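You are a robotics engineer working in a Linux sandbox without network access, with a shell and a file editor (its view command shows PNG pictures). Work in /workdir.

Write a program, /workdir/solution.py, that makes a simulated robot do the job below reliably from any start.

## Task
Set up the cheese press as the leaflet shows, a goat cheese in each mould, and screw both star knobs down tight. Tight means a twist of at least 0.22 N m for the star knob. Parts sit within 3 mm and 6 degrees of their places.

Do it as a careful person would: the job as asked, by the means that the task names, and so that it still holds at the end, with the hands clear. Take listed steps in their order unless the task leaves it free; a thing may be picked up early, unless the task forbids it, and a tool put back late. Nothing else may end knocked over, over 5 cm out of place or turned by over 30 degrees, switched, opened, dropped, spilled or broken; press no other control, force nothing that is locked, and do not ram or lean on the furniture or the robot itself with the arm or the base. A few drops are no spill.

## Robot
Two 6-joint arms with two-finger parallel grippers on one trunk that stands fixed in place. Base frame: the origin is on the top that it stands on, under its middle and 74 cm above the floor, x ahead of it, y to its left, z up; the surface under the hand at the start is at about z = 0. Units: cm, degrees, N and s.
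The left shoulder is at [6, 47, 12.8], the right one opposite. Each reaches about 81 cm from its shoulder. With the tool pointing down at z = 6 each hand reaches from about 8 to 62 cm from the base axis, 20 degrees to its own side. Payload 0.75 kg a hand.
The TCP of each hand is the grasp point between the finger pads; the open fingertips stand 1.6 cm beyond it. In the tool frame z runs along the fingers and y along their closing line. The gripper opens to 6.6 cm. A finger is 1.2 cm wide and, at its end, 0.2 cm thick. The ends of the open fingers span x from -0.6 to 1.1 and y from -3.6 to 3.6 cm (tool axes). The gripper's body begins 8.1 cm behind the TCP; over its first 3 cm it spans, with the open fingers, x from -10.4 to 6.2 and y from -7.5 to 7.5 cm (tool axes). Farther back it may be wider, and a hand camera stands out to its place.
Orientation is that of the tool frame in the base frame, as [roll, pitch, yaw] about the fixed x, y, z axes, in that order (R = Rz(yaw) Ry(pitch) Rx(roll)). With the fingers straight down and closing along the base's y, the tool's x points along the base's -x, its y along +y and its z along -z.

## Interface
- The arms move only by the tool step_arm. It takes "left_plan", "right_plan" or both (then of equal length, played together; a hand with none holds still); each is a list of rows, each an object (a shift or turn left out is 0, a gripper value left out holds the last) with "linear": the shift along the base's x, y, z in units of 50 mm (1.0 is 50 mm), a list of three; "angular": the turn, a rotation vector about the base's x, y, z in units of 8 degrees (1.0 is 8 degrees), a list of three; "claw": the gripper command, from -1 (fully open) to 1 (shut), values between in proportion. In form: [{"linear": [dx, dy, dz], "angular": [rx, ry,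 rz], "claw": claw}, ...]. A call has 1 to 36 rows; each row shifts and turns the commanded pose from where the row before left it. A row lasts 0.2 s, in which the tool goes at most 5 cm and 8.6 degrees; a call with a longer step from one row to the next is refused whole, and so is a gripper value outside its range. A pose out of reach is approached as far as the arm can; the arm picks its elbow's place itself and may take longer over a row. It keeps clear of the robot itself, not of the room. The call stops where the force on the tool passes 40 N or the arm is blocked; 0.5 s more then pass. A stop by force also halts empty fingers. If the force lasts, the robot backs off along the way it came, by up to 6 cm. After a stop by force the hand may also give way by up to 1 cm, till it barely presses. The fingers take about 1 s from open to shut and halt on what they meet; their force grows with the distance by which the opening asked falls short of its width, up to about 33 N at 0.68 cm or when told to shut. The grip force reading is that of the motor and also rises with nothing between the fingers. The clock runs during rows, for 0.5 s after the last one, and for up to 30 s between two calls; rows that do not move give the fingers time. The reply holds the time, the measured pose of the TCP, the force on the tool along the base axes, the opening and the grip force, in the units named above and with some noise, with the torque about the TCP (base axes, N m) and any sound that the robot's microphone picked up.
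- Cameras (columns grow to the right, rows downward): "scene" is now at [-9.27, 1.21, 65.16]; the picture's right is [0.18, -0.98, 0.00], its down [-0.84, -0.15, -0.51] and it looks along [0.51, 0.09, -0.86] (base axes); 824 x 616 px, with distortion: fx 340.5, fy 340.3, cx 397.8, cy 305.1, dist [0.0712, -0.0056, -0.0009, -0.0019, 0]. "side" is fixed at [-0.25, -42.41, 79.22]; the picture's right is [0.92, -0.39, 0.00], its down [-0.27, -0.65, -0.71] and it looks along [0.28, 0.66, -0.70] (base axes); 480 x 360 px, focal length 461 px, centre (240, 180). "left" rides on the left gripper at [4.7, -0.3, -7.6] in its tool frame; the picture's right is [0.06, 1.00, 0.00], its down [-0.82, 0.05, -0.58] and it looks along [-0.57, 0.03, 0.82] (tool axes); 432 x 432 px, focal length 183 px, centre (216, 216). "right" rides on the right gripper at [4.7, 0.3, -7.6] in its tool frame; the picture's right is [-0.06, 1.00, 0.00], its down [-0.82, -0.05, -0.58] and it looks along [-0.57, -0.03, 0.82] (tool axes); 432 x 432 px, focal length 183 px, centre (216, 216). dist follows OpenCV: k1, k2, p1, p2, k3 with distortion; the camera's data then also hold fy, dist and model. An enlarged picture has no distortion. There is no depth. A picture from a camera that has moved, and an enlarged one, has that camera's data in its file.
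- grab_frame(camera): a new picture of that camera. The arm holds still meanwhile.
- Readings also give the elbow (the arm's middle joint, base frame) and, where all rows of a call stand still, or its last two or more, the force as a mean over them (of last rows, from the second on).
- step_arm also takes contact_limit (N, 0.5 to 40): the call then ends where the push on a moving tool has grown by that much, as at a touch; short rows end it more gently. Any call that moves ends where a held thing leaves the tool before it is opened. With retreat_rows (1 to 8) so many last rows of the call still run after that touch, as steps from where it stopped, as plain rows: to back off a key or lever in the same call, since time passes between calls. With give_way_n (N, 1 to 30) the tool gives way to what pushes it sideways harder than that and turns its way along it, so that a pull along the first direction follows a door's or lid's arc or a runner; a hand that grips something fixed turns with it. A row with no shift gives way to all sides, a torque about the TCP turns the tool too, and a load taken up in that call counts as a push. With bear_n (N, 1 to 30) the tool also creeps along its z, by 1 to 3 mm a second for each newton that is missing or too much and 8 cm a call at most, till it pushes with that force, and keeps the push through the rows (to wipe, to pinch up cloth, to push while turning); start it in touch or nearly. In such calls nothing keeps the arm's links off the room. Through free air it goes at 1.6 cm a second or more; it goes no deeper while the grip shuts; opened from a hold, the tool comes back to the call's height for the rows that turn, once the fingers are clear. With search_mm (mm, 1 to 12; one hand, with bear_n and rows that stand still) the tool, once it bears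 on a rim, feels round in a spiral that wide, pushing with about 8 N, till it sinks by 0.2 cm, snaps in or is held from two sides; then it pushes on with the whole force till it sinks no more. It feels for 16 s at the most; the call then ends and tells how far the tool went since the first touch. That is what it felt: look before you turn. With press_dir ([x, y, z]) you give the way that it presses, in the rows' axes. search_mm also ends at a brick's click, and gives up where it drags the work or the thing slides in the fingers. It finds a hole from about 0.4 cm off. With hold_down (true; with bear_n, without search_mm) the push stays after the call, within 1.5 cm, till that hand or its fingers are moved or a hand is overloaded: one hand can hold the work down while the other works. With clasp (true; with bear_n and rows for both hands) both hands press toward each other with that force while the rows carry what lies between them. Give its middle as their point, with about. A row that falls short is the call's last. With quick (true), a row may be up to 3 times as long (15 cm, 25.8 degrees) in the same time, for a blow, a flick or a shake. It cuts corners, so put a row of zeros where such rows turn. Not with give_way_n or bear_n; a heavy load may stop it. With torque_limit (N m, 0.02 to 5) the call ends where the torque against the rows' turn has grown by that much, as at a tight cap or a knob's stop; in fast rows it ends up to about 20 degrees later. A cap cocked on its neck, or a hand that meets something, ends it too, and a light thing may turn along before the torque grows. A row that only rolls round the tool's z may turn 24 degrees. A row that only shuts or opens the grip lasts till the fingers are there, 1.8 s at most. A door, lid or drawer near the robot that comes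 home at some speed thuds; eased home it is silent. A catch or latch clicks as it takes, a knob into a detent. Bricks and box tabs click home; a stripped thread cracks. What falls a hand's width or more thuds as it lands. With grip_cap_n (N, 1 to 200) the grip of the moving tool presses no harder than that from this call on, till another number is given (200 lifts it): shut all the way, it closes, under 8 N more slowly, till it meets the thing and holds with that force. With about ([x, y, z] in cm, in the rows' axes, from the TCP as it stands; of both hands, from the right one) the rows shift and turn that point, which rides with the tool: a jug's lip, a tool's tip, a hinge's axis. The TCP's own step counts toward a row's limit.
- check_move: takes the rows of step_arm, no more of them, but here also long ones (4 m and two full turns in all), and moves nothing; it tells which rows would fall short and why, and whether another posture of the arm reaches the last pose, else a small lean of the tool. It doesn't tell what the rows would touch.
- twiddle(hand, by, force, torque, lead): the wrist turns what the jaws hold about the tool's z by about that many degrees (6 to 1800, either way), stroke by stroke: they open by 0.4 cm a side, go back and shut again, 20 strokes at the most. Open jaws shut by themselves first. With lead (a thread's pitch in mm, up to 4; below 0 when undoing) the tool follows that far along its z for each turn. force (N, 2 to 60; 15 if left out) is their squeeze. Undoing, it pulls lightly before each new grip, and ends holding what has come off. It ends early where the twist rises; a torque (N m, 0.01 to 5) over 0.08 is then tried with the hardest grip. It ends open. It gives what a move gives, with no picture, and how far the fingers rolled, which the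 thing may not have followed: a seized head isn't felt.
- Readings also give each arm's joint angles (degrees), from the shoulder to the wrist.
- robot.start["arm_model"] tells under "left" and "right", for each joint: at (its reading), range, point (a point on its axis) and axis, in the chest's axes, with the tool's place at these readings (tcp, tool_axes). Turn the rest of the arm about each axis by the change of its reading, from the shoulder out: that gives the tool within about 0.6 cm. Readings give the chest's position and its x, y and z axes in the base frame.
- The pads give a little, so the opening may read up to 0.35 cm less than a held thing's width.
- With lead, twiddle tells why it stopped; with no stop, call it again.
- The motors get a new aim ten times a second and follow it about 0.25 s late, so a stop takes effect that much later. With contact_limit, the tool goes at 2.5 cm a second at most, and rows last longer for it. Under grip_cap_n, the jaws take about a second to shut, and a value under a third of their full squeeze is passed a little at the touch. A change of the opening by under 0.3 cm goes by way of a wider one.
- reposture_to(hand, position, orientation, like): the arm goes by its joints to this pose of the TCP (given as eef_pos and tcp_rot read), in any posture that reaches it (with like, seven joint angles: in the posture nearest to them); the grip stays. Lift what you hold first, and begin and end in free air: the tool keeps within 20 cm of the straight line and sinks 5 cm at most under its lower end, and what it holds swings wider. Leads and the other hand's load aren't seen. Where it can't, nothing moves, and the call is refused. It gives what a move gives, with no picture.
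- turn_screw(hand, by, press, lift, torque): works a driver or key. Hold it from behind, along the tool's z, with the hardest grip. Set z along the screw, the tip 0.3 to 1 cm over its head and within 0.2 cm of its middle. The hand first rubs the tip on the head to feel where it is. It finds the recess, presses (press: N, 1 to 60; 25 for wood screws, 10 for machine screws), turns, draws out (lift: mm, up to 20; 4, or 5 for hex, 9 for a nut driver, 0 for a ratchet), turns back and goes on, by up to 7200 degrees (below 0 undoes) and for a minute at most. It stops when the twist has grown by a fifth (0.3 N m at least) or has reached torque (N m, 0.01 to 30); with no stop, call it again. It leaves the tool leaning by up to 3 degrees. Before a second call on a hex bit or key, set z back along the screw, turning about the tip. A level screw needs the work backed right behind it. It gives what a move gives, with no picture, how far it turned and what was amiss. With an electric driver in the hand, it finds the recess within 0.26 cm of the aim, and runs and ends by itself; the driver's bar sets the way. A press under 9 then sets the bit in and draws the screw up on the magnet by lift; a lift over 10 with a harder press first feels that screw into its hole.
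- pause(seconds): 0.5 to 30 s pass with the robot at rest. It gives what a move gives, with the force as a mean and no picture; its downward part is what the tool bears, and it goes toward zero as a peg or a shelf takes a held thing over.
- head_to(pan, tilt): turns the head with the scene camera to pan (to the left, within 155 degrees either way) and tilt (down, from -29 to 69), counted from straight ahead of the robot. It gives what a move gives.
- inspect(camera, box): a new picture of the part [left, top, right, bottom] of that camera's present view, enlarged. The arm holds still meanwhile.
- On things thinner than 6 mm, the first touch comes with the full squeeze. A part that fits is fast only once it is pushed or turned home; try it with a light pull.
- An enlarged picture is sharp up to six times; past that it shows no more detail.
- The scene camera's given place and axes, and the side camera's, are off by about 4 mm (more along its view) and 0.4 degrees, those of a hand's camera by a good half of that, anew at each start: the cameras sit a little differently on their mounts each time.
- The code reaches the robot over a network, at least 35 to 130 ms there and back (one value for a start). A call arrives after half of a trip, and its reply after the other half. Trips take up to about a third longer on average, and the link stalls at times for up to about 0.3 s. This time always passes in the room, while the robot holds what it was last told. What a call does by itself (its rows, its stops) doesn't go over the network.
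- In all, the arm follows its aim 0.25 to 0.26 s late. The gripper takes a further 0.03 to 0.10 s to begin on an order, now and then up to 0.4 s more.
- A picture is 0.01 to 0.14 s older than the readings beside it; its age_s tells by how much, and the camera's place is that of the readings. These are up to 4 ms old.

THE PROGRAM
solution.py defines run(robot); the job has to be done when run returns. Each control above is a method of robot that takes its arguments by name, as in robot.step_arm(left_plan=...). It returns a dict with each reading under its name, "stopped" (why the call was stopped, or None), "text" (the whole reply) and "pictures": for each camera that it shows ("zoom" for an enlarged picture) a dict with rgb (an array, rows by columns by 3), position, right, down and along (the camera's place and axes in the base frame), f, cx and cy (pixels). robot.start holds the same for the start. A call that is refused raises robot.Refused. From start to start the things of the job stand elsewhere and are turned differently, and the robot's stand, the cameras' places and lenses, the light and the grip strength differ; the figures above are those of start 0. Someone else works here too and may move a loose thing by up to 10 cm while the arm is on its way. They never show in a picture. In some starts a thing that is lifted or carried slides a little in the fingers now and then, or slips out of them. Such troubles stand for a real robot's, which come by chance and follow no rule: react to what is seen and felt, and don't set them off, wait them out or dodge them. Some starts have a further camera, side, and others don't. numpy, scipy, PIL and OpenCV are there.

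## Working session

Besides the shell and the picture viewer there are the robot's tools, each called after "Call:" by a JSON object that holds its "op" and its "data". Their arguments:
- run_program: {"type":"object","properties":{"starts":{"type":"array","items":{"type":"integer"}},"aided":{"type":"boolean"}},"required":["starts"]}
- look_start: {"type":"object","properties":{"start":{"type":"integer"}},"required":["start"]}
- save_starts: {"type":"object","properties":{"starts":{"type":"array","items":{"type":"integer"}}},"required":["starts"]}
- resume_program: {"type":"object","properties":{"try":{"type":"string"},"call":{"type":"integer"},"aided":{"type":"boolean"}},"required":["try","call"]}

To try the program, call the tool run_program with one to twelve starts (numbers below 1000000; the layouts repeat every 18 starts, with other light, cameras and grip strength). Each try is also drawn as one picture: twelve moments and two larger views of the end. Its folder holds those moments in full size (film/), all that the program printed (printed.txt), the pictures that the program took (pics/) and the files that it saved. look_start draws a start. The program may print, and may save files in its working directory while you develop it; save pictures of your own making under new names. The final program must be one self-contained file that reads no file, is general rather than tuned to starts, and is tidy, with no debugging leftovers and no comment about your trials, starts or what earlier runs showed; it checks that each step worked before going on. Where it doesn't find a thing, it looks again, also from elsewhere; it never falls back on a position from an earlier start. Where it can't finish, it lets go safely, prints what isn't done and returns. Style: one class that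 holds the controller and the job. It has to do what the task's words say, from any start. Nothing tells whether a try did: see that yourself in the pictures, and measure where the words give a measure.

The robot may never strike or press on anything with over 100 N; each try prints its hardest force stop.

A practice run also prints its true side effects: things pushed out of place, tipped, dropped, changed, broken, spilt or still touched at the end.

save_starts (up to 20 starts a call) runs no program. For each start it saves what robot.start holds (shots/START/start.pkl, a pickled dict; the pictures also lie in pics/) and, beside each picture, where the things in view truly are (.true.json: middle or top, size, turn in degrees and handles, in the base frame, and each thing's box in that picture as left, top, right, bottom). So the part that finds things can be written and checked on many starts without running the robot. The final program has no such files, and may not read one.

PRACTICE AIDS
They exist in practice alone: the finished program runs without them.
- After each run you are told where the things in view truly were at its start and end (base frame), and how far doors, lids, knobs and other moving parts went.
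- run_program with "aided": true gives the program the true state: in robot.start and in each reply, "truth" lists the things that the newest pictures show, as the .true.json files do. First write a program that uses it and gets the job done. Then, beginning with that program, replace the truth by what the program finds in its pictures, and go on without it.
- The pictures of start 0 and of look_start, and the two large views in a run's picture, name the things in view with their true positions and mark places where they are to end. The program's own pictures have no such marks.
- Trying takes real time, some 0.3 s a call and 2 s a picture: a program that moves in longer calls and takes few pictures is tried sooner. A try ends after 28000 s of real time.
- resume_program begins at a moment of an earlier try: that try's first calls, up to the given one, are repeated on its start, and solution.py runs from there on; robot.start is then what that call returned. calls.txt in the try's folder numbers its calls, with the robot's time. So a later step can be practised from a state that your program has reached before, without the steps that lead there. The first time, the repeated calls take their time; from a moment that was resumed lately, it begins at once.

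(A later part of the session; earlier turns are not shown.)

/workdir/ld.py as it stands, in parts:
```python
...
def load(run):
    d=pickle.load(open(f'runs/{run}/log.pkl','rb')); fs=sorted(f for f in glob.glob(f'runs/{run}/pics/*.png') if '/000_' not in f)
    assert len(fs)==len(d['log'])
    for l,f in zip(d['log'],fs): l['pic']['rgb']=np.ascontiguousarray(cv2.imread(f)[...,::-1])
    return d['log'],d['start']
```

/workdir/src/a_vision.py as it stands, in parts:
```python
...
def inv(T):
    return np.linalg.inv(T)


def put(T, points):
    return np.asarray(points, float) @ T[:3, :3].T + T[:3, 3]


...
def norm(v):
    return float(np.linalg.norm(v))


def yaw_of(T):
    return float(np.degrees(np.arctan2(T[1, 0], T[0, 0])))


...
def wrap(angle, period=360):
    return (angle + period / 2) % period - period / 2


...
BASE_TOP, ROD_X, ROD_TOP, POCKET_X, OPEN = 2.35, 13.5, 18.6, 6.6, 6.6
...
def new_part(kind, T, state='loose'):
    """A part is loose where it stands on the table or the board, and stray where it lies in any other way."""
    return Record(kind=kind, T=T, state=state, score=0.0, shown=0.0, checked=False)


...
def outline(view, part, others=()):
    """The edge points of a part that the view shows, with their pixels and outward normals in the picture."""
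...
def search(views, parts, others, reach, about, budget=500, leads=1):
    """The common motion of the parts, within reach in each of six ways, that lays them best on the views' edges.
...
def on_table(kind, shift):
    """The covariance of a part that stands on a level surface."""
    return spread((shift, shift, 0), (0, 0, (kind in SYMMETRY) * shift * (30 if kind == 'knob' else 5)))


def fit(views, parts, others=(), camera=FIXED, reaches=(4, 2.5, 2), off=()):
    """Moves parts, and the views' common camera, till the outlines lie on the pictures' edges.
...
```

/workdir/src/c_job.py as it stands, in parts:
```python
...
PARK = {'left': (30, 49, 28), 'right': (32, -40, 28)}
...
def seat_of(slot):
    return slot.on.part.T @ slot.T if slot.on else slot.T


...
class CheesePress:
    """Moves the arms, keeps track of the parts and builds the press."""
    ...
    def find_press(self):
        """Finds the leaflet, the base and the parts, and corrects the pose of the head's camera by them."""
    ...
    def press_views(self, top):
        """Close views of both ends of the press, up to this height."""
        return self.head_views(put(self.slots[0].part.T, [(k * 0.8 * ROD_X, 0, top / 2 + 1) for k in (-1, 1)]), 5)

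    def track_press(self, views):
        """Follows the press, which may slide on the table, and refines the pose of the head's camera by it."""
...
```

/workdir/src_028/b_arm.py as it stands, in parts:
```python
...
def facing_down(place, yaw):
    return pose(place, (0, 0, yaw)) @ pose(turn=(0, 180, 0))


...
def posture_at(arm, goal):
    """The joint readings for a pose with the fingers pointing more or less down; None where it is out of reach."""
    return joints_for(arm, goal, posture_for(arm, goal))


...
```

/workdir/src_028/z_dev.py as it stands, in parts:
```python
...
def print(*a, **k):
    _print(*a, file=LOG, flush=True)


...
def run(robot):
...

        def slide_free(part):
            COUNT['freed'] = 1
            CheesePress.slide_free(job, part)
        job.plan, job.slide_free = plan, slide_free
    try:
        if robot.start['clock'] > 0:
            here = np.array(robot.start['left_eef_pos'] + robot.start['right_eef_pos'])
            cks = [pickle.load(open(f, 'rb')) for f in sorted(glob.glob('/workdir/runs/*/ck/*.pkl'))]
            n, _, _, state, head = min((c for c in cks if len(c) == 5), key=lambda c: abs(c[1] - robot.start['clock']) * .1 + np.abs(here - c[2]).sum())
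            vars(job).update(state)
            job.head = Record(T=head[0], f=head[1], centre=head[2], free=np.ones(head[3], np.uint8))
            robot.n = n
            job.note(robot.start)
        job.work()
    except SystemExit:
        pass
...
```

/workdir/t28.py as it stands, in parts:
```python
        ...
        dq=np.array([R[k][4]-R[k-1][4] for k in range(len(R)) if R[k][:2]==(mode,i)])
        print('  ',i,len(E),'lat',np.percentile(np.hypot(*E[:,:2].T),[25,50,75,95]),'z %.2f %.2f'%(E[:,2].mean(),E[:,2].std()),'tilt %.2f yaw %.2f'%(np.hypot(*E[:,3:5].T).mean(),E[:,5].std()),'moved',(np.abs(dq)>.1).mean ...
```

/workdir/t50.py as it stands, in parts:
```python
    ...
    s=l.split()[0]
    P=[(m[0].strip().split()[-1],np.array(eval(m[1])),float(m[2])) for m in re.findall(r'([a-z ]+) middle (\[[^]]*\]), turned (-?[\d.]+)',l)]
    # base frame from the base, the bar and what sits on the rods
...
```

View /workdir/pics/a.png

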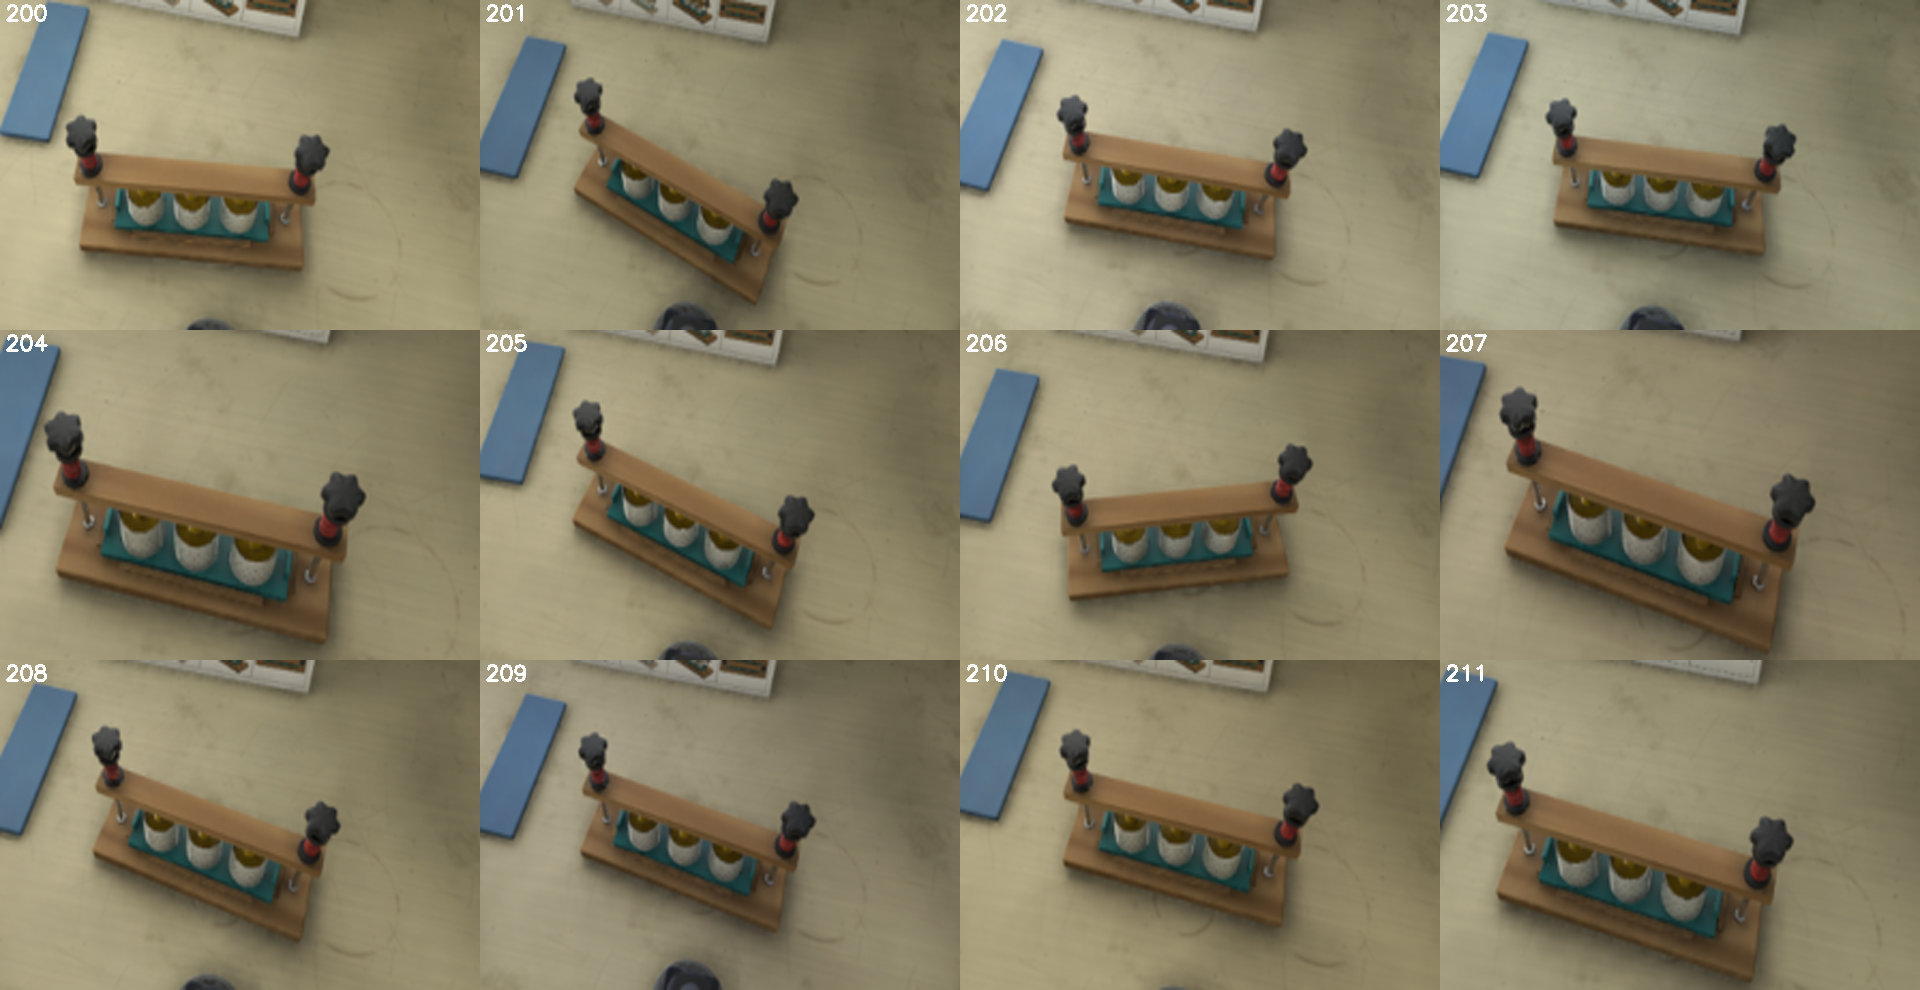

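```bash
cd /workdir; cat runs/028_start200/pics/005_zoom.json; echo; ls runs/028_start200/pics | head -20; python3 - <<'E'
import glob,json,re
for s in (200,203):
    fs=sorted(glob.glob(f'runs/028_start{s}/pics/*_zoom.json'),key=lambda f:int(re.findall(r'(\d+)_zoom',f)[0]))
    out=[]
    for f in fs:
        j=json.load(open(f))
        if j['position'][2]>55: out.append('%s:%.0f'%(re.findall(r'(\d+)_zoom',f)[0],j['f']))
    print(s,' '.join(out))
E
cat ld.py | head -30
```

```text
000_left.json
000_left.png
000_right.json
000_right.png
000_scene.json
000_scene.png
000_side.json
000_side.png
005_scene.json
005_scene.png
006_zoom.json
006_zoom.png
007_zoom.json
007_zoom.png
008_zoom.json
008_zoom.png
009_zoom.json
009_zoom.png
010_zoom.json
010_zoom.png
200 006:948 007:952 008:1636 009:1639 010:952 012:948 045:1641 046:1643 049:1642 050:1644 554:1636 555:1637 558:1637 559:1638 595:948 596:948 597:1636 598:1638 653:1636 654:1638 710:1636 711:1638 750:1636 751:1638 759:948 760:952 761:1636 762:1638 810:1636 811:1638 859:1636 860:1638 905:1636 906:1638 947:1636 948:1638 984:1636 985:1638 1051:1636 1052:1638
203 006:882 007:881 008:1501 009:1513 010:882 011:882 039:1516 040:1506 043:1517 044:1519 482:1512 483:1512 485:1513 486:1513 538:1512 539:1512 541:1513 542:1513 582:878 583:882 584:1513 585:1513 634:1513 635:1513 693:1513 694:1513 732:1513 733:1513 787:1513 788:1513 846:1513 847:1513 895:1513 896:1513 939:1513 940:1513 974:1513 975:1513 1044:1513 1045:1513
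import pickle,glob,cv2,numpy as np
def load(run):
    d=pickle.load(open(f'runs/{run}/log.pkl','rb')); fs=sorted(f for f in glob.glob(f'runs/{run}/pics/*.png') if '/000_' not in f)
    assert len(fs)==len(d['log'])
    for l,f in zip(d['log'],fs): l['pic']['rgb']=np.ascontiguousarray(cv2.imread(f)[...,::-1])
    return d['log'],d['start']cat: runs/028_start200/pics/005_zoom.json: No such file or directory
```

```bash
cd /workdir; cat runs/028_start200/pics/006_zoom.json; echo; cat > t51.py <<'E'
import sys,glob,json,re,pickle,cv2,numpy as np
np.set_printoptions(precision=2,suppress=True,linewidth=200)
exec(''.join(l for l in ''.join(open('src/'+f).read() for f in ('a_vision.py','a2_find.py','b_arm.py','c_job.py')).splitlines(True) if '# DBG' not in l))
def pic(f):
    j=json.load(open(f)); j['rgb']=np.ascontiguousarray(cv2.imread(f[:-4]+'png')[...,::-1]); return j
def num(f): return int(re.findall(r'(\d+)_\w+.json',f)[0])
def job_for(s):
    start=pickle.load(open('shots/%d/start.pkl'%(s%18),'rb'))
    d=f'runs/028_start{s}/pics/'
    fs=[f for f in sorted(glob.glob(d+'*_zoom.json'),key=num) if json.load(open(f))['position'][2]>55]
    queue=list(fs)
    class R:
        Refused=Exception
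        def head_to(self,**k): return start
        def grab_frame(self,**k): return dict(pictures=dict(scene=pic(sorted(glob.glob(d+'*_scene.json'))[1])))
        def inspect(self,**k): return dict(pictures=dict(zoom=pic(queue.pop(0))))
    r=R(); r.start=start
    job=CheesePress(r); job.park=lambda a:None; job.note=lambda x:x; job.survey=lambda:None
    for a in job.arms: a.q=posture_at(a,facing_down(PARK[a.name],0))
    job.find_press()
    return job,fs,queue
if __name__=='__main__':
  out={}
  for s in range(200,212):
    job,fs,queue=job_for(s)
    f=[json.load(open(x))['f'] for x in fs]
    ks=[k for k in range(8,len(fs)-3) if num(fs[k])>450 and f[k]<1200 and f[k+1]<1200 and f[k+2]>1200 and num(fs[k+3])-num(fs[k])==3]
    k=ks[0] if s not in(202,205) else ks[1]
    job.parts=[job.slots[0].part]
    for sl in job.slots[1:12]:
        sl.part=new_part(sl.kind,seat_of(sl),'set'); job.parts.append(sl.part)
    queue[:]=fs[k+2:k+4]
    views=job.press_views(ROD_TOP); job.track_press(views)
    out[s]=(views,job.parts,job.head_doubt)
    print(s,[num(fs[k]) for k in ks],job.slots[0].part.score,flush=True)
  pickle.dump(out,open('t51.pkl','wb'))
E
python3 t51.py
```

```text
{"position": [-8.98, 1.48, 65.53], "right": [0.2063, -0.9785, 0.0], "down": [-0.811, -0.171, -0.5595], "along": [0.5475, 0.1154, -0.8288], "f": 947.5, "cx": 660.9, "cy": 327.8, "age_s": 0.019}
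200 [595, 759] 0.9648173207036534
201 [535] 0.8977272727272726Traceback (most recent call last):
  File "/workdir/t51.py", line 28, in <module>
    k=ks[0] if s not in(202,205) else ks[1]
                                      ~~^^^
IndexError: list index out of range
```

```bash
cd /workdir; sed -i 's/k=ks\[0\] if s not in(202,205) else ks\[1\]/k=[k for k in ks if sum(1 for j in range(k) if num(fs[j])>450 and f[j]>1200)>=4][0 if s!=205 else -1]/' t51.py; python3 t51.py; cat > t52.py <<'E'
from t51 import *
import ld
D=pickle.load(open('t51.pkl','rb'))
ims=[]
for s,(views,parts,hd) in D.items():
    v=views[0]; im=np.clip(v.rgb*1.3,0,255).astype(np.uint8).copy()
    ims.append(cv2.resize(im,None,fx=.58,fy=.58))
cv2.imwrite('pics/a.png',np.vstack([np.hstack(ims[i:i+4]) for i in (0,4,8)])[...,::-1])
E
python3 t52.py
```

```text
200 [595, 759] 0.9648173207036534
201 [535] 0.8977272727272726
202 [669] 0.7701904136572554
203 [582] 0.8266579120157582
204 [554] 0.7213891081294396
205 [651] 0.8984466102081915
206 [543, 906] 0.9204851752021562Traceback (most recent call last):
  File "/workdir/t51.py", line 28, in <module>
    k=[k for k in ks if sum(1 for j in range(k) if num(fs[j])>450 and f[j]>1200)>=4][0 if s!=205 else -1]
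      ~~~~~~~~~~~~~~~~~~~~~~~~~~~~~~~~~~~~~~~~~~~~~~~~~~~~~~~~~~~~~~~~~~~~~~~~~~~~~~^^^^^^^^^^^^^^^^^^^^^
IndexError: list index out of range
Traceback (most recent call last):
  File "/workdir/t52.py", line 3, in <module>
    D=pickle.load(open('t51.pkl','rb'))
                  ~~~~^^^^^^^^^^^^^^^^
FileNotFoundError: [Errno 2] No such file or directory: 't51.pkl'
```

View /workdir/pics/a.png

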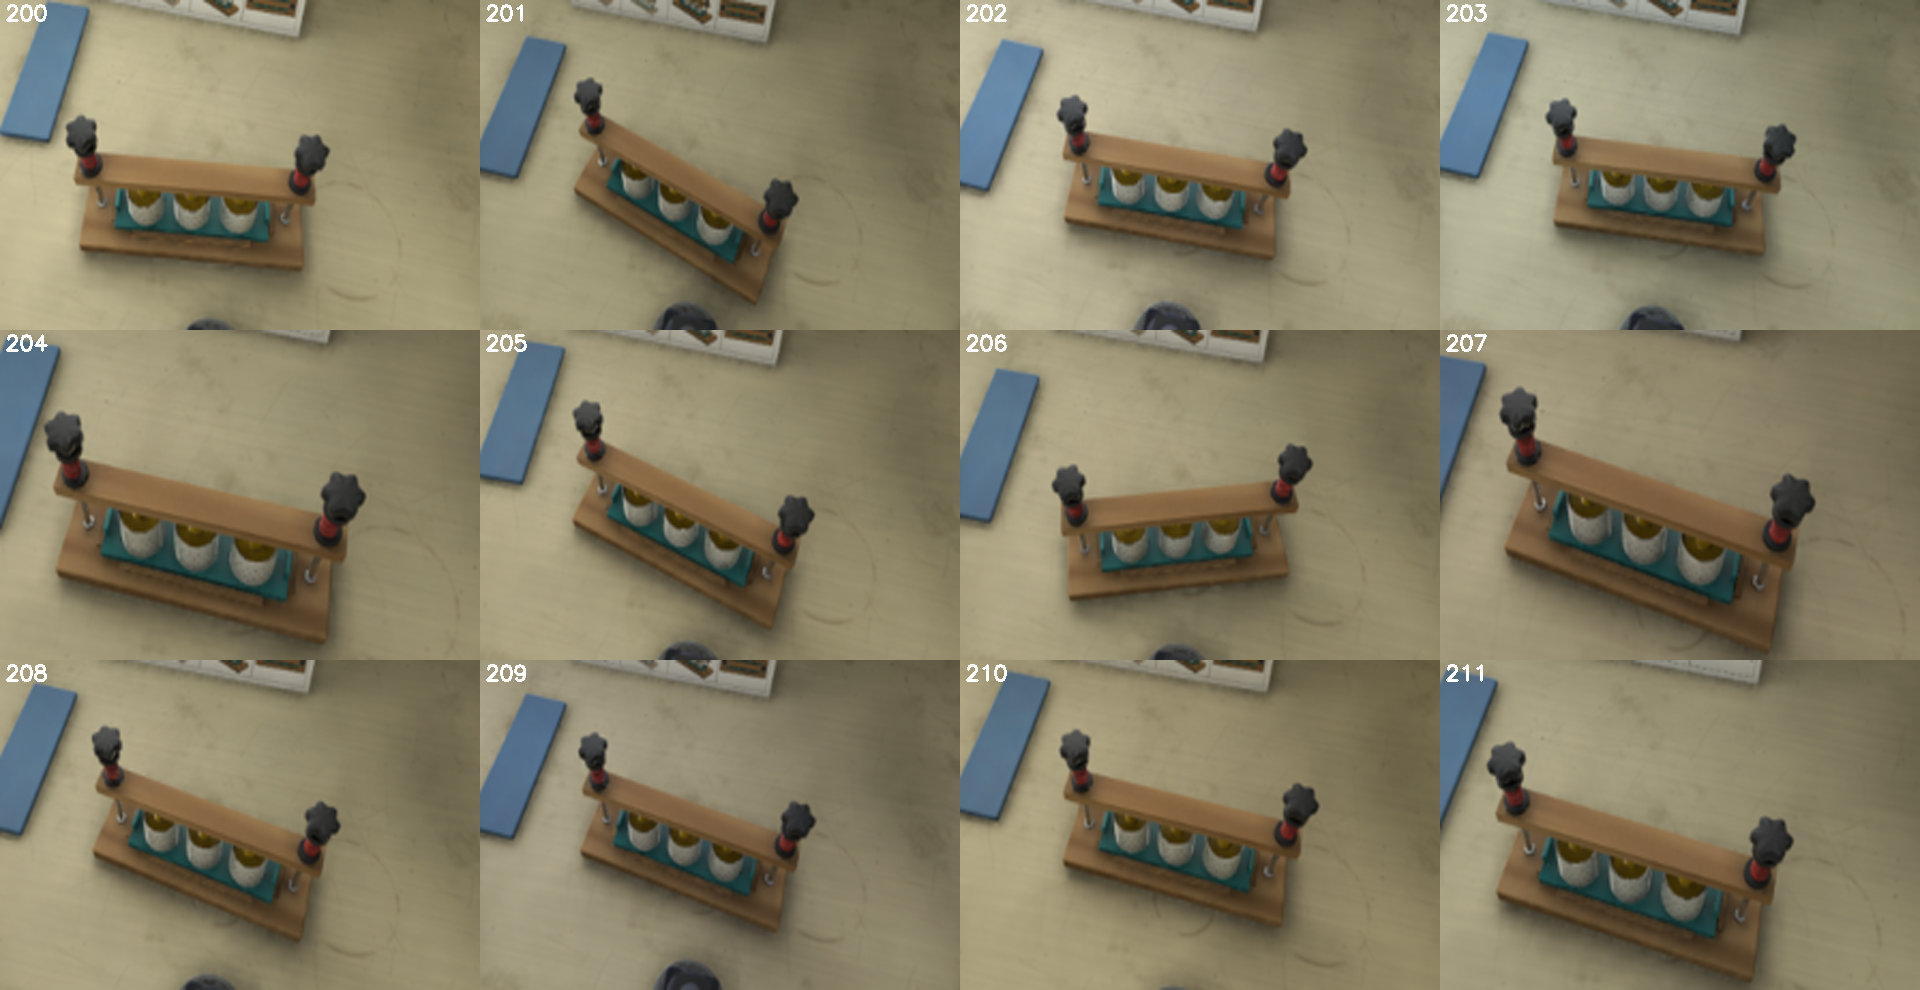

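```bash
cd /workdir; python3 - <<'E'
s=open('t51.py').read()
a=s.index("    ks=[k for k"); b=s.index("    job.parts=[job")
s=s[:a]+"""    hi=1.3*f[0]
    ks=[k for k in range(8,len(fs)-3) if num(fs[k])>450 and f[k]<hi and f[k+1]<hi and f[k+2]>hi and num(fs[k+3])-num(fs[k])==3]
    k=[k for k in ks if sum(1 for j in range(k) if num(fs[j])>400 and f[j]>hi)>=4][0]
"""+s[b:]
open('t51.py','w').write(s)
E
python3 t51.py; cat > t52.py <<'E'
from t51 import *
D=pickle.load(open('t51.pkl','rb'))
T={}
for l in open('end028.txt'):
    P=[(m[0].strip().split()[-1],np.array(eval(m[1])),float(m[2])) for m in re.findall(r'([a-z ]+) middle (\[[^]]*\]), turned (-?[\d.]+)',l)]
    rod=[p for k,p,_ in P if k in('collar','spring')]
    L=np.mean([p[:2] for p in rod if p[1]>P[0][1][1]],0);R=np.mean([p[:2] for p in rod if p[1]<P[0][1][1]],0)
    u=(L-R)/np.linalg.norm(L-R);v=np.array([u[1],-u[0]])
    c=np.mean([P[0][1][:2],P[0][1][:2],(L+R)/2,[p for k,p,_ in P if k=='bar'][0][:2]],0)
    for k,p,_ in P:
        a=np.array([(p[:2]-c)@u,(p[:2]-c)@v]);i=int(round(a[0]/6.6));a[0]-=6.6*i;T[int(l.split()[0]),k,i]=a
E={'plate':[],'mould':[]};ims=[]
for s,(views,parts,hd) in D.items():
    base=parts[0]
    fit(views,[(p,on_table(p.kind,0.15)) for p in parts[:5]+parts[8:]],parts,hd,(4,3,2))
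    line=''
    for p in parts[1:5]:
        x=put(inv(base.T),p.T[:3,3]); a=np.array([-x[0],x[1]]); i=int(round(a[0]/6.6)); a[0]-=6.6*i
        line+=' %s %s/%s %.2f'%(p.kind[:2],a,T[s,p.kind,i],p.score); E[p.kind].append(np.r_[a,T[s,p.kind,i]])
    print(s,line,'yaw %.2f'%wrap(yaw_of(parts[1].T)-yaw_of(base.T),180))
    if s in(200,206):
      for v in views:
        im=np.clip(v.rgb*1.3,0,255).astype(np.uint8).copy()
        for p in parts[:5]:
            for u_,v_ in outline(v,p,parts).uv: cv2.circle(im,(int(u_*16),int(v_*16)),12,(0,255,0),-1,cv2.LINE_AA,4)
        ims.append(cv2.resize(im,(824,616)))
for k,e in E.items():
    e=np.array(e);d=e[:,:2]-e[:,2:];print(k,'est mean',e[:,:2].mean(0),'sd',e[:,:2].std(0),'err mean',d.mean(0),'sd',d.std(0))
cv2.imwrite('pics/a.png',np.vstack([np.hstack(ims[i:i+2]) for i in (0,2)])[...,::-1])
E
python3 t52.py
```

```text
200 [595, 759] 0.9648173207036534
201 [535] 0.8977272727272726
202 [669] 0.7701904136572554
203 [582] 0.8266579120157582
204 [554] 0.7213891081294396
205 [651] 0.8984466102081915
206 [543, 906] 0.9204851752021562
207 [524] 0.8794892258579409
208 [555] 0.884128806724415Traceback (most recent call last):
  File "/workdir/t51.py", line 29, in <module>
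    k=[k for k in ks if sum(1 for j in range(k) if num(fs[j])>400 and f[j]>hi)>=4][0]
      ~~~~~~~~~~~~~~~~~~~~~~~~~~~~~~~~~~~~~~~~~~~~~~~~~~~~~~~~~~~~~~~~~~~~~~~~~~~~^^^
IndexError: list index out of range
Traceback (most recent call last):
  File "/workdir/t52.py", line 2, in <module>
    D=pickle.load(open('t51.pkl','rb'))
                  ~~~~^^^^^^^^^^^^^^^^
FileNotFoundError: [Errno 2] No such file or directory: 't51.pkl'
```

View /workdir/pics/a.png

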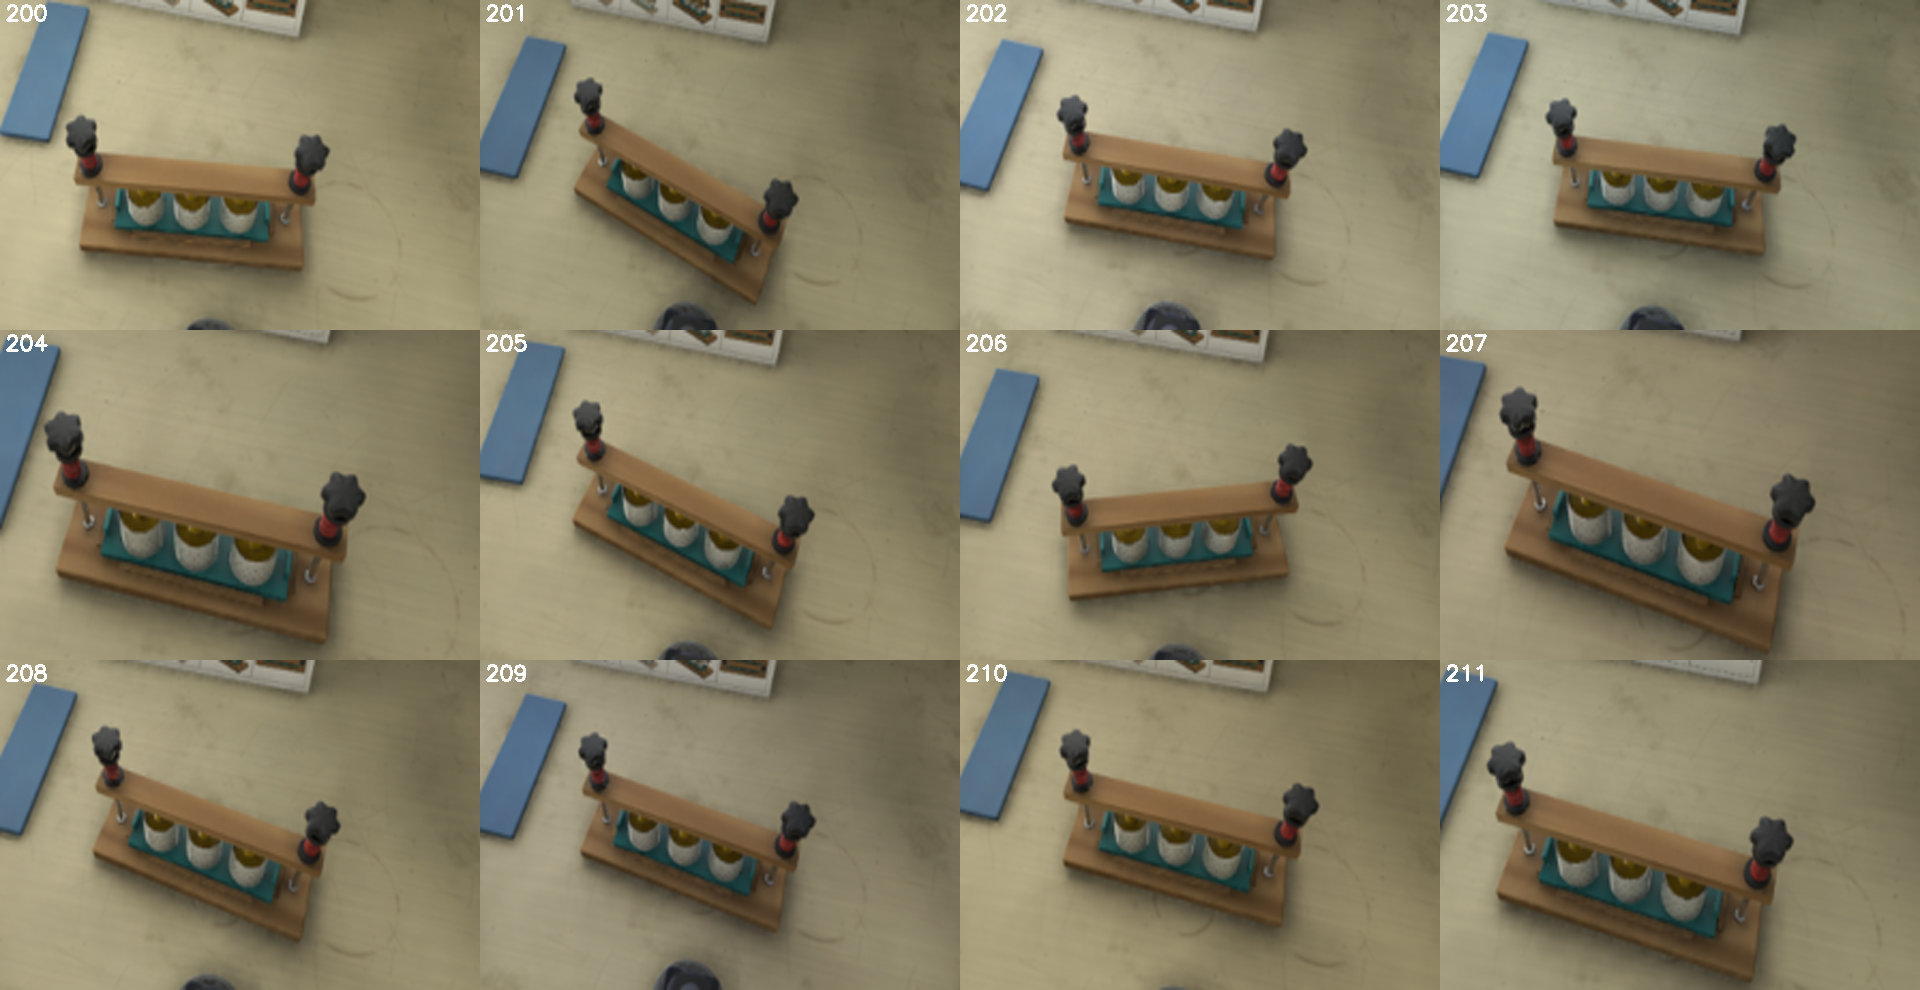

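```bash
cd /workdir; sed -i 's/num(fs\[k\])>450 and/num(fs[k])>350 and/; s/num(fs\[j\])>400/num(fs[j])>350/' t51.py; python3 t51.py && python3 t52.py
```

```text
200 [595, 759] 0.9648173207036534
201 [535] 0.8977272727272726
202 [669] 0.7701904136572554
203 [582] 0.8266579120157582
204 [554] 0.7213891081294396
205 [651] 0.8984466102081915
206 [543, 906] 0.9204851752021562
207 [524] 0.8794892258579409
208 [555] 0.884128806724415Traceback (most recent call last):
  File "/workdir/t51.py", line 29, in <module>
    k=[k for k in ks if sum(1 for j in range(k) if num(fs[j])>350 and f[j]>hi)>=4][0]
      ~~~~~~~~~~~~~~~~~~~~~~~~~~~~~~~~~~~~~~~~~~~~~~~~~~~~~~~~~~~~~~~~~~~~~~~~~~~~^^^
IndexError: list index out of range
```

```bash
cd /workdir; python3 - <<'E'
import glob,json,re
for s in (209,):
    fs=sorted(glob.glob(f'runs/028_start{s}/pics/*_zoom.json'),key=lambda f:int(re.findall(r'(\d+)_zoom',f)[0]))
    print(s,' '.join('%s:%.0f'%(re.findall(r'(\d+)_zoom',f)[0],json.load(open(f))['f']) for f in fs if json.load(open(f))['position'][2]>55))
E
sed -i 's/num(fs\[k+3\])-num(fs\[k\])==3/num(fs[k+3])-num(fs[k])<=5/' t51.py; python3 t51.py >/dev/null && python3 t52.py
```

```text
209 006:880 007:880 008:1502 009:1520 010:880 011:884 037:1517 038:1525 040:1506 041:1526 468:1515 469:1519 471:1514 472:1520 507:880 508:880 509:1514 511:1520 575:1514 576:1520 627:1514 628:1520 662:1514 663:1520 718:1514 719:1520 771:1514 772:1520 818:1514 819:1520 862:1514 863:1520 899:1514 900:1508 963:1514 964:1520
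200  pl [ 0.09 -0.  ]/[ 0.12 -0.08] 0.81 mo [ 0.18 -0.12]/[ 0.18 -0.15] 0.91 mo [ 0.07 -0.12]/[ 0.24 -0.17] 0.45 mo [ 0.03 -0.11]/[ 0.2 -0.2] 0.45 yaw -0.01
201  pl [-0.05 -0.01]/[-0.08  0.01] 0.96 mo [-0.12 -0.01]/[-0.13 -0.04] 0.99 mo [ 0.01 -0.1 ]/[ 0.01 -0.01] 0.99 mo [-0.01  0.05]/[0.09 0.14] 1.00 yaw -0.00
202  pl [0.07 0.01]/[0.07 0.02] 0.91 mo [ 0.16 -0.07]/[0.16 0.01] 0.92 mo [ 0.11 -0.12]/[ 0.07 -0.08] 0.93 mo [ 0.07 -0.05]/[0.08 0.03] 0.92 yaw 0.20
203  pl [-0.08  0.  ]/[-0.08  0.08] 0.98 mo [ 0.01 -0.14]/[0.01 0.  ] 0.97 mo [-0.07 -0.02]/[-0.08  0.08] 0.88 mo [-0.12 -0.11]/[-0.14 -0.04] 0.89 yaw 0.07
204  pl [-0.05 -0.01]/[-0.    0.07] 0.99 mo [-0.03 -0.08]/[ 0.   -0.05] 0.87 mo [0.03 0.02]/[0.1  0.07] 0.82 mo [-0.08  0.06]/[-0.1   0.18] 0.86 yaw 0.11
205  pl [ 0.11 -0.  ]/[0.13 0.01] 0.96 mo [0.1  0.07]/[0.1  0.11] 0.97 mo [ 0.05 -0.06]/[0.03 0.03] 1.00 mo [0.1  0.01]/[0.1  0.12] 1.00 yaw 0.05
206  pl [ 0.1  -0.02]/[0.1  0.02] 0.87 mo [ 0.19 -0.14]/[ 0.15 -0.14] 0.94 mo [0.21 0.02]/[0.2  0.05] 0.91 mo [0.16 0.02]/[0.18 0.12] 0.88 yaw 0.11
207  pl [0.08 0.  ]/[0.1  0.07] 0.99 mo [ 0.04 -0.1 ]/[ 0.06 -0.03] 0.83 mo [0.14 0.  ]/[0.1  0.07] 0.94 mo [0.13 0.05]/[0.15 0.17] 0.93 yaw 0.11
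208  pl [-0.04  0.01]/[ 0. -0.] 0.81 mo [ 0.04 -0.09]/[0.04 0.02] 0.90 mo [ 0.04 -0.03]/[0.02 0.1 ] 0.96 mo [ 0.01 -0.16]/[ 0.07 -0.03] 0.98 yaw -0.03
209  pl [ 0.14 -0.  ]/[ 0.09 -0.12] 0.78 mo [ 0.   -0.12]/[ 0.16 -0.03] 0.55 mo [ 0.01 -0.13]/[ 0.09 -0.12] 0.42 mo [ 0.05 -0.24]/[ 0.03 -0.2 ] 0.92 yaw 0.04
210  pl [0.02 0.01]/[ 0.01 -0.01] 0.80 mo [ 0.1  -0.21]/[ 0.1  -0.14] 0.92 mo [ 0.1  -0.08]/[ 0.11 -0.01] 0.94 mo [ 0.08 -0.02]/[0.01 0.01] 0.93 yaw 0.01
211  pl [ 0.14 -0.  ]/[ 0.06 -0.  ] 0.62 mo [-0.04 -0.08]/[ 0.14 -0.07] 0.38 mo [ 0.09 -0.01]/[0.16 0.09] 0.60 mo [ 0.12 -0.11]/[ 0.17 -0.05] 0.98 yaw 0.01
plate est mean [ 0.04 -0.  ] sd [0.08 0.01] err mean [ 0.   -0.01] sd [0.04 0.06]
mould est mean [ 0.05 -0.06] sd [0.08 0.07] err mean [-0.02 -0.06] sd [0.06 0.05]
```

```bash
cd /workdir; cat > t53.py <<'E'
import glob,re,sys,numpy as np
np.set_printoptions(precision=3,suppress=True,linewidth=200)
from collections import defaultdict
A=defaultdict(list)
def v(s): return list(map(float,s.split()))
for d in sorted(glob.glob('runs/%s_start*'%sys.argv[1])):
    low=ih=st=None;rec=None
    for l in open(d+'/log.txt'):
        m=re.search(r'lower [-\d.]+ \[([^]]*)\] \[([^]]*)\]',l)
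        if m: low=v(m[1])
        m=re.search(r'steer (\d) miss ([\d.]+)',l)
        if m: st=[int(m[1]),float(m[2])]
        m=re.search(r'in hand \[([^]]*)\]',l)
        if m: ih=v(m[1])
        m=re.search(r'sunk (\w+) \(0, 0, 0\)',l)
        if m: rec=(m[1],low[:3]+ih[:3]+st)
        m=re.search(r'examine (\w+) True .*\[([^]]*)\]',l)
        if m and rec and rec[0]==m[1]: A[m[1]].append(rec[1]+v(m[2])); rec=None
for k,a in A.items():
    a=np.array(a); print(k,len(a),'\n  mean',a.mean(0),'\n  sd  ',a.std(0),'\n corr',[round(np.corrcoef(a[:,i],a[:,8+i])[0,1],2) for i in (0,1)])
E
python3 t53.py '02[246]'; sed -n '/gripped cheese/,/examine/p' runs/026_start95/log.txt | head -40 | cut -c1-170
```

```text
plate 30 
  mean [ 0.01   0.005 -0.026  0.018  0.    -0.013  5.367  0.066  0.05  -0.015] 
  sd   [0.045 0.058 0.101 0.028 0.005 0.117 1.941 0.021 0.082 0.11 ] 
 corr [np.float64(0.73), np.float64(0.75)]
mould 78 
  mean [-0.016  0.009 -0.068 -0.025 -0.001  0.016  4.256  0.067 -0.022  0.02 ] 
  sd   [0.051 0.061 0.071 0.126 0.007 0.091 2.233 0.036 0.058 0.058] 
 corr [np.float64(0.74), np.float64(0.71)]
cheese 72 
  mean [-0.013  0.044 -0.145 -0.02   0.001  0.002  4.472  0.064 -0.022  0.048] 
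  sd   [0.061 0.065 0.081 0.031 0.007 0.015 2.021 0.02  0.085 0.096] 
 corr [np.float64(0.12), np.float64(0.09)]
follower 64 
  mean [-0.007 -0.005 -0.1   -0.063 -0.006 -0.002  4.578  0.063 -0.03   0.041] 
  sd   [0.052 0.059 0.09  0.095 0.02  0.127 1.975 0.034 0.056 0.074] 
 corr [np.float64(0.36), np.float64(0.29)]
bar 21 
  mean [ 0.008  0.032 -0.14   0.005  0.003 -0.013  5.048  0.093  0.022  0.093] 
  sd   [0.05  0.071 0.104 0.057 0.007 0.035 2.081 0.058 0.064 0.127] 
 corr [np.float64(-0.37), np.float64(-0.11)]
collar 81 
  mean [-0.01  -0.008 -0.107  0.004  0.002 -0.018  3.333  0.056 -0.016 -0.009] 
  sd   [0.032 0.049 0.107 0.06  0.008 0.087 1.805 0.02  0.041 0.064] 
 corr [np.float64(0.19), np.float64(0.14)]
spring 42 
  mean [ 0.005 -0.014 -0.118  0.014  0.006 -0.038  3.476  0.056 -0.055 -0.008] 
  sd   [0.048 0.073 0.093 0.03  0.01  0.046 1.893 0.022 0.087 0.111] 
 corr [np.float64(0.32), np.float64(0.37)]
 209  215   gripped cheese 4.14 4.8
 212  216     in hand [ 0.04  0.02  0.03 -0.06  0.91  0.  ] 0.91 128
 214  221     in hand [ 0.    0.    0.06  0.04  0.22 -0.  ] 0.88 63
 214  221    look left [ 0.05  0.1  -0.02  0.02  0.13 -0.06] [0.8] col:1.00 kno:1.00 mou:0.93 mou:0.96 mou:1.00 bar:1.00 pla:0.92 bas:0.60
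 215  222     steer 1 miss 0.11
 217  222     in hand [-0.    0.   -0.01 -0.14 -0.24  0.  ] 0.88 129
 217  222    look left [-0.01 -0.02  0.    0.05 -0.    0.02] [0.85] col:1.00 kno:0.94 mou:0.96 mou:0.76 mou:1.00 bar:1.00 pla:0.95 bas:0.68
 220  226     steer 3 miss 0.07
 221  226       lower 0.94 [ 0.07 -0.12  0.   -0.21  0.    0.11] [-0.1, -0.6, 3.3]
 222  227       lower 0.71 [ 0.05 -0.08 -0.17  0.23  0.09  0.1 ] [-0.9, 0.7, 1.3]
 223  228       lower 0.47 [-0.14  0.05 -0.23  0.41 -0.01 -0.02] [4.5, -10.2, -0.6]
 224  229       lower 0.24 [-0.17  0.07 -0.12  0.27  0.02 -0.05] [3.3, -11.1, -0.4]
 225  230       lower 0.00 [ 0.05  0.1  -0.13 -0.16 -0.03 -0.02] [-0.7, -0.3, 3.5]
 227  230     in hand [-0.   -0.01 -0.03  0.07 -0.07 -0.  ] 0.86 129
 227  230   sunk cheese (0, 0, 0) z 4.4 left -0.09
 228  231       lower 0.58 [ 0.08  0.1  -0.32  0.25  0.16 -0.07] [1.2, -0.6, 4.1]
 229  231       lower 0.00 [ 0.01  0.09 -0.27  0.23  0.18 -0.13] [1.0, -0.5, 5.1]
 231  231     in hand [-0.1  -0.    0.03  0.16 -2.16 -0.  ] 0.78 133
 231  231   sunk cheese (0, 0, 0) z 3.1 left -0.23
 235  234    look left [ 0.02 -0.03  0.03  0.07 -0.06 -0.03] [0.92] [-0.34  0.46  0.3   5.83  5.89  0.65] *che:0.83 col:1.00 mou:0.92 mou:0.76 mou:0.96 bar:1.00 pla:0.86 
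 235  234   examine cheese True free 0.83 dz 0.30 tilt 8.3 seated 0.90 [-0.01  0.1 ]
 252  253   gripped cheese 4.17 4.0
 255  254     in hand [-0.2   0.03  0.01 -0.35 -0.06  0.  ] 0.95 124
 257  260     in hand [ 0.    0.01  0.03  0.09  0.67 -0.  ] 0.89 59
 257  260    look left [-0.02  0.04  0.03  0.28  0.08 -0.15] [0.74] kno:0.84 che:0.54 mou:0.88 mou:0.94 mou:1.00 bar:1.00 pla:0.69 bas:0.72
 258  261     steer 1 miss 0.12
 260  261     in hand [ 0.    0.   -0.01 -0.05 -0.07  0.  ] 0.89 122
 260  261    look left [ 0.   -0.   -0.02 -0.04 -0.08 -0.01] [0.76] col:0.98 kno:0.84 che:0.63 mou:0.90 mou:0.81 mou:0.69 bar:1.00 pla:0.80 bas:0.74
 264  265     steer 4 miss 0.04
 265  266       lower 0.91 [-0.09  0.08 -0.17  0.04 -0.03  0.03] [-0.6, 4.2, -0.3]
 266  267       lower 0.68 [-0.1  -0.   -0.14 -0.02  0.06  0.01] [-1.5, 2.6, 0.5]
 267  268       lower 0.45 [ 0.05 -0.07  0.08 -0.17 -0.06 -0.  ] [-1.2, 4.5, -0.1]
 268  269       lower 0.23 [ 0.04 -0.07  0.03 -0.17 -0.05 -0.03] [1.1, -1.7, 3.4]
 269  269       lower 0.00 [ 0.02  0.02 -0.07 -0.01  0.09 -0.06] [0.2, -2.1, 1.9]
 271  269     in hand [-0.    0.   -0.01 -0.18  0.18  0.  ] 0.92 122
 271  269   sunk cheese (0, 0, 0) z 4.4 left -0.06
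 272  270       lower 0.54 [ 0.02 -0.05  0.02  0.15 -0.   -0.02] [0.8, -1.2, 3.3]
 273  271       lower 0.00 [-0.02  0.09 -0.17  0.06 -0.04 -0.13] [-0.1, -0.8, 3.6]
 275  271     in hand [-0.03  0.   -0.01 -0.01 -1.27 -0.  ] 0.77 124
 275  271   sunk cheese (0, 0, 0) z 3.2 left -0.11
```

```bash
cd /workdir; cat > t54.py <<'E'
from t51 import *
rows=[]
for d in sorted(glob.glob('runs/02[246]_start*')):
    st={}
    for f in sorted(glob.glob(d+'/ck/*.pkl')):
        c=pickle.load(open(f,'rb')); S=c[3]['slots']
        if len(S)<20: break
        n=sum(bool(s.part) for s in S)
        if n in (2,5,8,11,12) and n not in st:
            B=inv(S[0].part.T); st[n]=[put(B,s.part.T[:3,3])[:2]*(-1,1)+(s.T[0,3]*(1 if (B@S[1].part.T)[0,0]>0 else -1),0) for s in S[1:5] if s.part]
    if all(n in st for n in (2,5,8,11)):
        rows.append(st)
        print(d[5:],'plate',*[st[n][0] for n in (2,5,8,11)],'| mould mid',*[st[n][2] for n in (5,8,11)])
P=np.array([[r[n][0] for n in (2,5,8,11)] for r in rows]);M=np.array([[r[n][k] for n in (5,8,11)] for r in rows for k in (1,2,3)])
print('plate mean',P.mean(0).tolist(),'\nsd',P.std(0),'\nchange',np.diff(P,axis=1).std(0))
print('mould mean',M.mean(0),'\nsd',M.std(0),'\nchange',np.diff(M,axis=1).std(0))
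E
python3 t54.py
```

```text
024_start71 plate [-0.08  0.02] [-0.05  0.  ] [-0.05  0.  ] [-0.05  0.01] | mould mid [ 0.05 -0.08] [ 0.05 -0.08] [ 0.06 -0.09]
024_start72 plate [-0.03  0.09] [0.03 0.08] [0.03 0.11] [0.03 0.11] | mould mid [0.12 0.15] [0.13 0.16] [0.13 0.17]
024_start73 plate [-0.14  0.06] [-0.09  0.05] [-0.13  0.07] [-0.12  0.08] | mould mid [-0.15  0.09] [-0.01  0.15] [-0.    0.09]
024_start74 plate [0.03 0.06] [0.03 0.03] [0.08 0.03] [0.08 0.03] | mould mid [0.13 0.02] [ 0.04 -0.08] [ 0.05 -0.08]
024_start75 plate [ 0.12 -0.05] [ 0.15 -0.1 ] [ 0.12 -0.09] [ 0.13 -0.07] | mould mid [ 0.14 -0.17] [ 0.18 -0.14] [ 0.2  -0.14]
024_start76 plate [0.04 0.07] [0.06 0.06] [0.08 0.06] [0.05 0.08] | mould mid [ 0.16 -0.01] [0.14 0.11] [0.09 0.06]
024_start77 plate [-0.12  0.01] [-0.09  0.02] [-0.09  0.02] [-0.06  0.02] | mould mid [-0.03 -0.08] [ 0.  -0.1] [ 0.06 -0.1 ]
024_start79 plate [0.02 0.03] [ 0.03 -0.02] [-0.  0.] [-0.03 -0.01] | mould mid [-0.06 -0.08] [-0.09 -0.09] [ 0.04 -0.09]
024_start80 plate [0.2  0.09] [0.14 0.05] [0.1  0.08] [0.09 0.09] | mould mid [0.28 0.02] [0.23 0.11] [0.22 0.12]
024_start82 plate [-0.12  0.1 ] [-0.1   0.08] [-0.15  0.08] [-0.06  0.1 ] | mould mid [-0.19  0.03] [-0.05  0.16] [-0.07  0.19]
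026_start118 plate [-0.09  0.05] [-0.03  0.03] [-0.02  0.04] [-0.03  0.05] | mould mid [-0.02  0.01] [0.05 0.13] [0.08 0.15]
026_start119 plate [ 0.05 -0.03] [ 0.01 -0.04] [ 0.03 -0.01] [-0.   -0.03] | mould mid [ 0.08 -0.08] [ 0.15 -0.12] [ 0.14 -0.12]
026_start120 plate [0.04 0.02] [0.01 0.05] [0.   0.04] [0.04 0.04] | mould mid [0.11 0.06] [0.12 0.1 ] [0.15 0.11]
026_start121 plate [-0.13 -0.03] [-0.02 -0.02] [-0.06  0.  ] [-0.03  0.03] | mould mid [-0.06 -0.07] [-0.07 -0.06] [-0.03  0.01]
026_start122 plate [-0.07 -0.05] [-0.11 -0.04] [-0.15 -0.04] [-0.13 -0.03] | mould mid [-0.09 -0.09] [-0.04  0.06] [0.   0.07]
026_start123 plate [-0.12 -0.07] [-0.06 -0.01] [-0.01 -0.01] [ 0.05 -0.  ] | mould mid [0.04 0.  ] [0.04 0.06] [0.07 0.07]
026_start124 plate [-0.01  0.02] [-0.    0.02] [-0.03  0.02] [-0.04  0.05] | mould mid [-0.04  0.07] [0.03 0.09] [0.04 0.04]
026_start96 plate [ 0.02 -0.  ] [-0.03 -0.01] [-0.05 -0.01] [-0.05 -0.  ] | mould mid [ 0.09 -0.09] [0.06 0.03] [0.07 0.04]
026_start97 plate [ 0.08 -0.01] [ 0.08 -0.03] [ 0.14 -0.01] [ 0.13 -0.02] | mould mid [ 0.19 -0.03] [ 0.15 -0.1 ] [ 0.17 -0.07]
026_start98 plate [-0.1   0.05] [-0.04  0.04] [-0.01  0.05] [0.01 0.09] | mould mid [0.04 0.11] [0.1  0.12] [0.09 0.14]
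026_start99 plate [0.09 0.08] [0.08 0.1 ] [0.09 0.11] [0.08 0.08] | mould mid [0.23 0.02] [0.19 0.01] [ 0.18 -0.  ]
plate mean [[-0.01597054054034205, 0.024929781553747213], [6.201060604153301e-06, 0.014832130950835284], [-0.0036985268992524196, 0.02585561189799061], [0.004996053240126985, 0.03355234727909056]] 
sd [[0.09 0.05]
 [0.07 0.05]
 [0.08 0.05]
 [0.07 0.05]] 
change [[0.04 0.03]
 [0.03 0.01]
 [0.03 0.02]]
mould mean [[0.03 0.01]
 [0.05 0.01]
 [0.07 0.01]] 
sd [[0.11 0.08]
 [0.1  0.09]
 [0.09 0.09]] 
change [[0.06 0.07]
 [0.04 0.03]]
```

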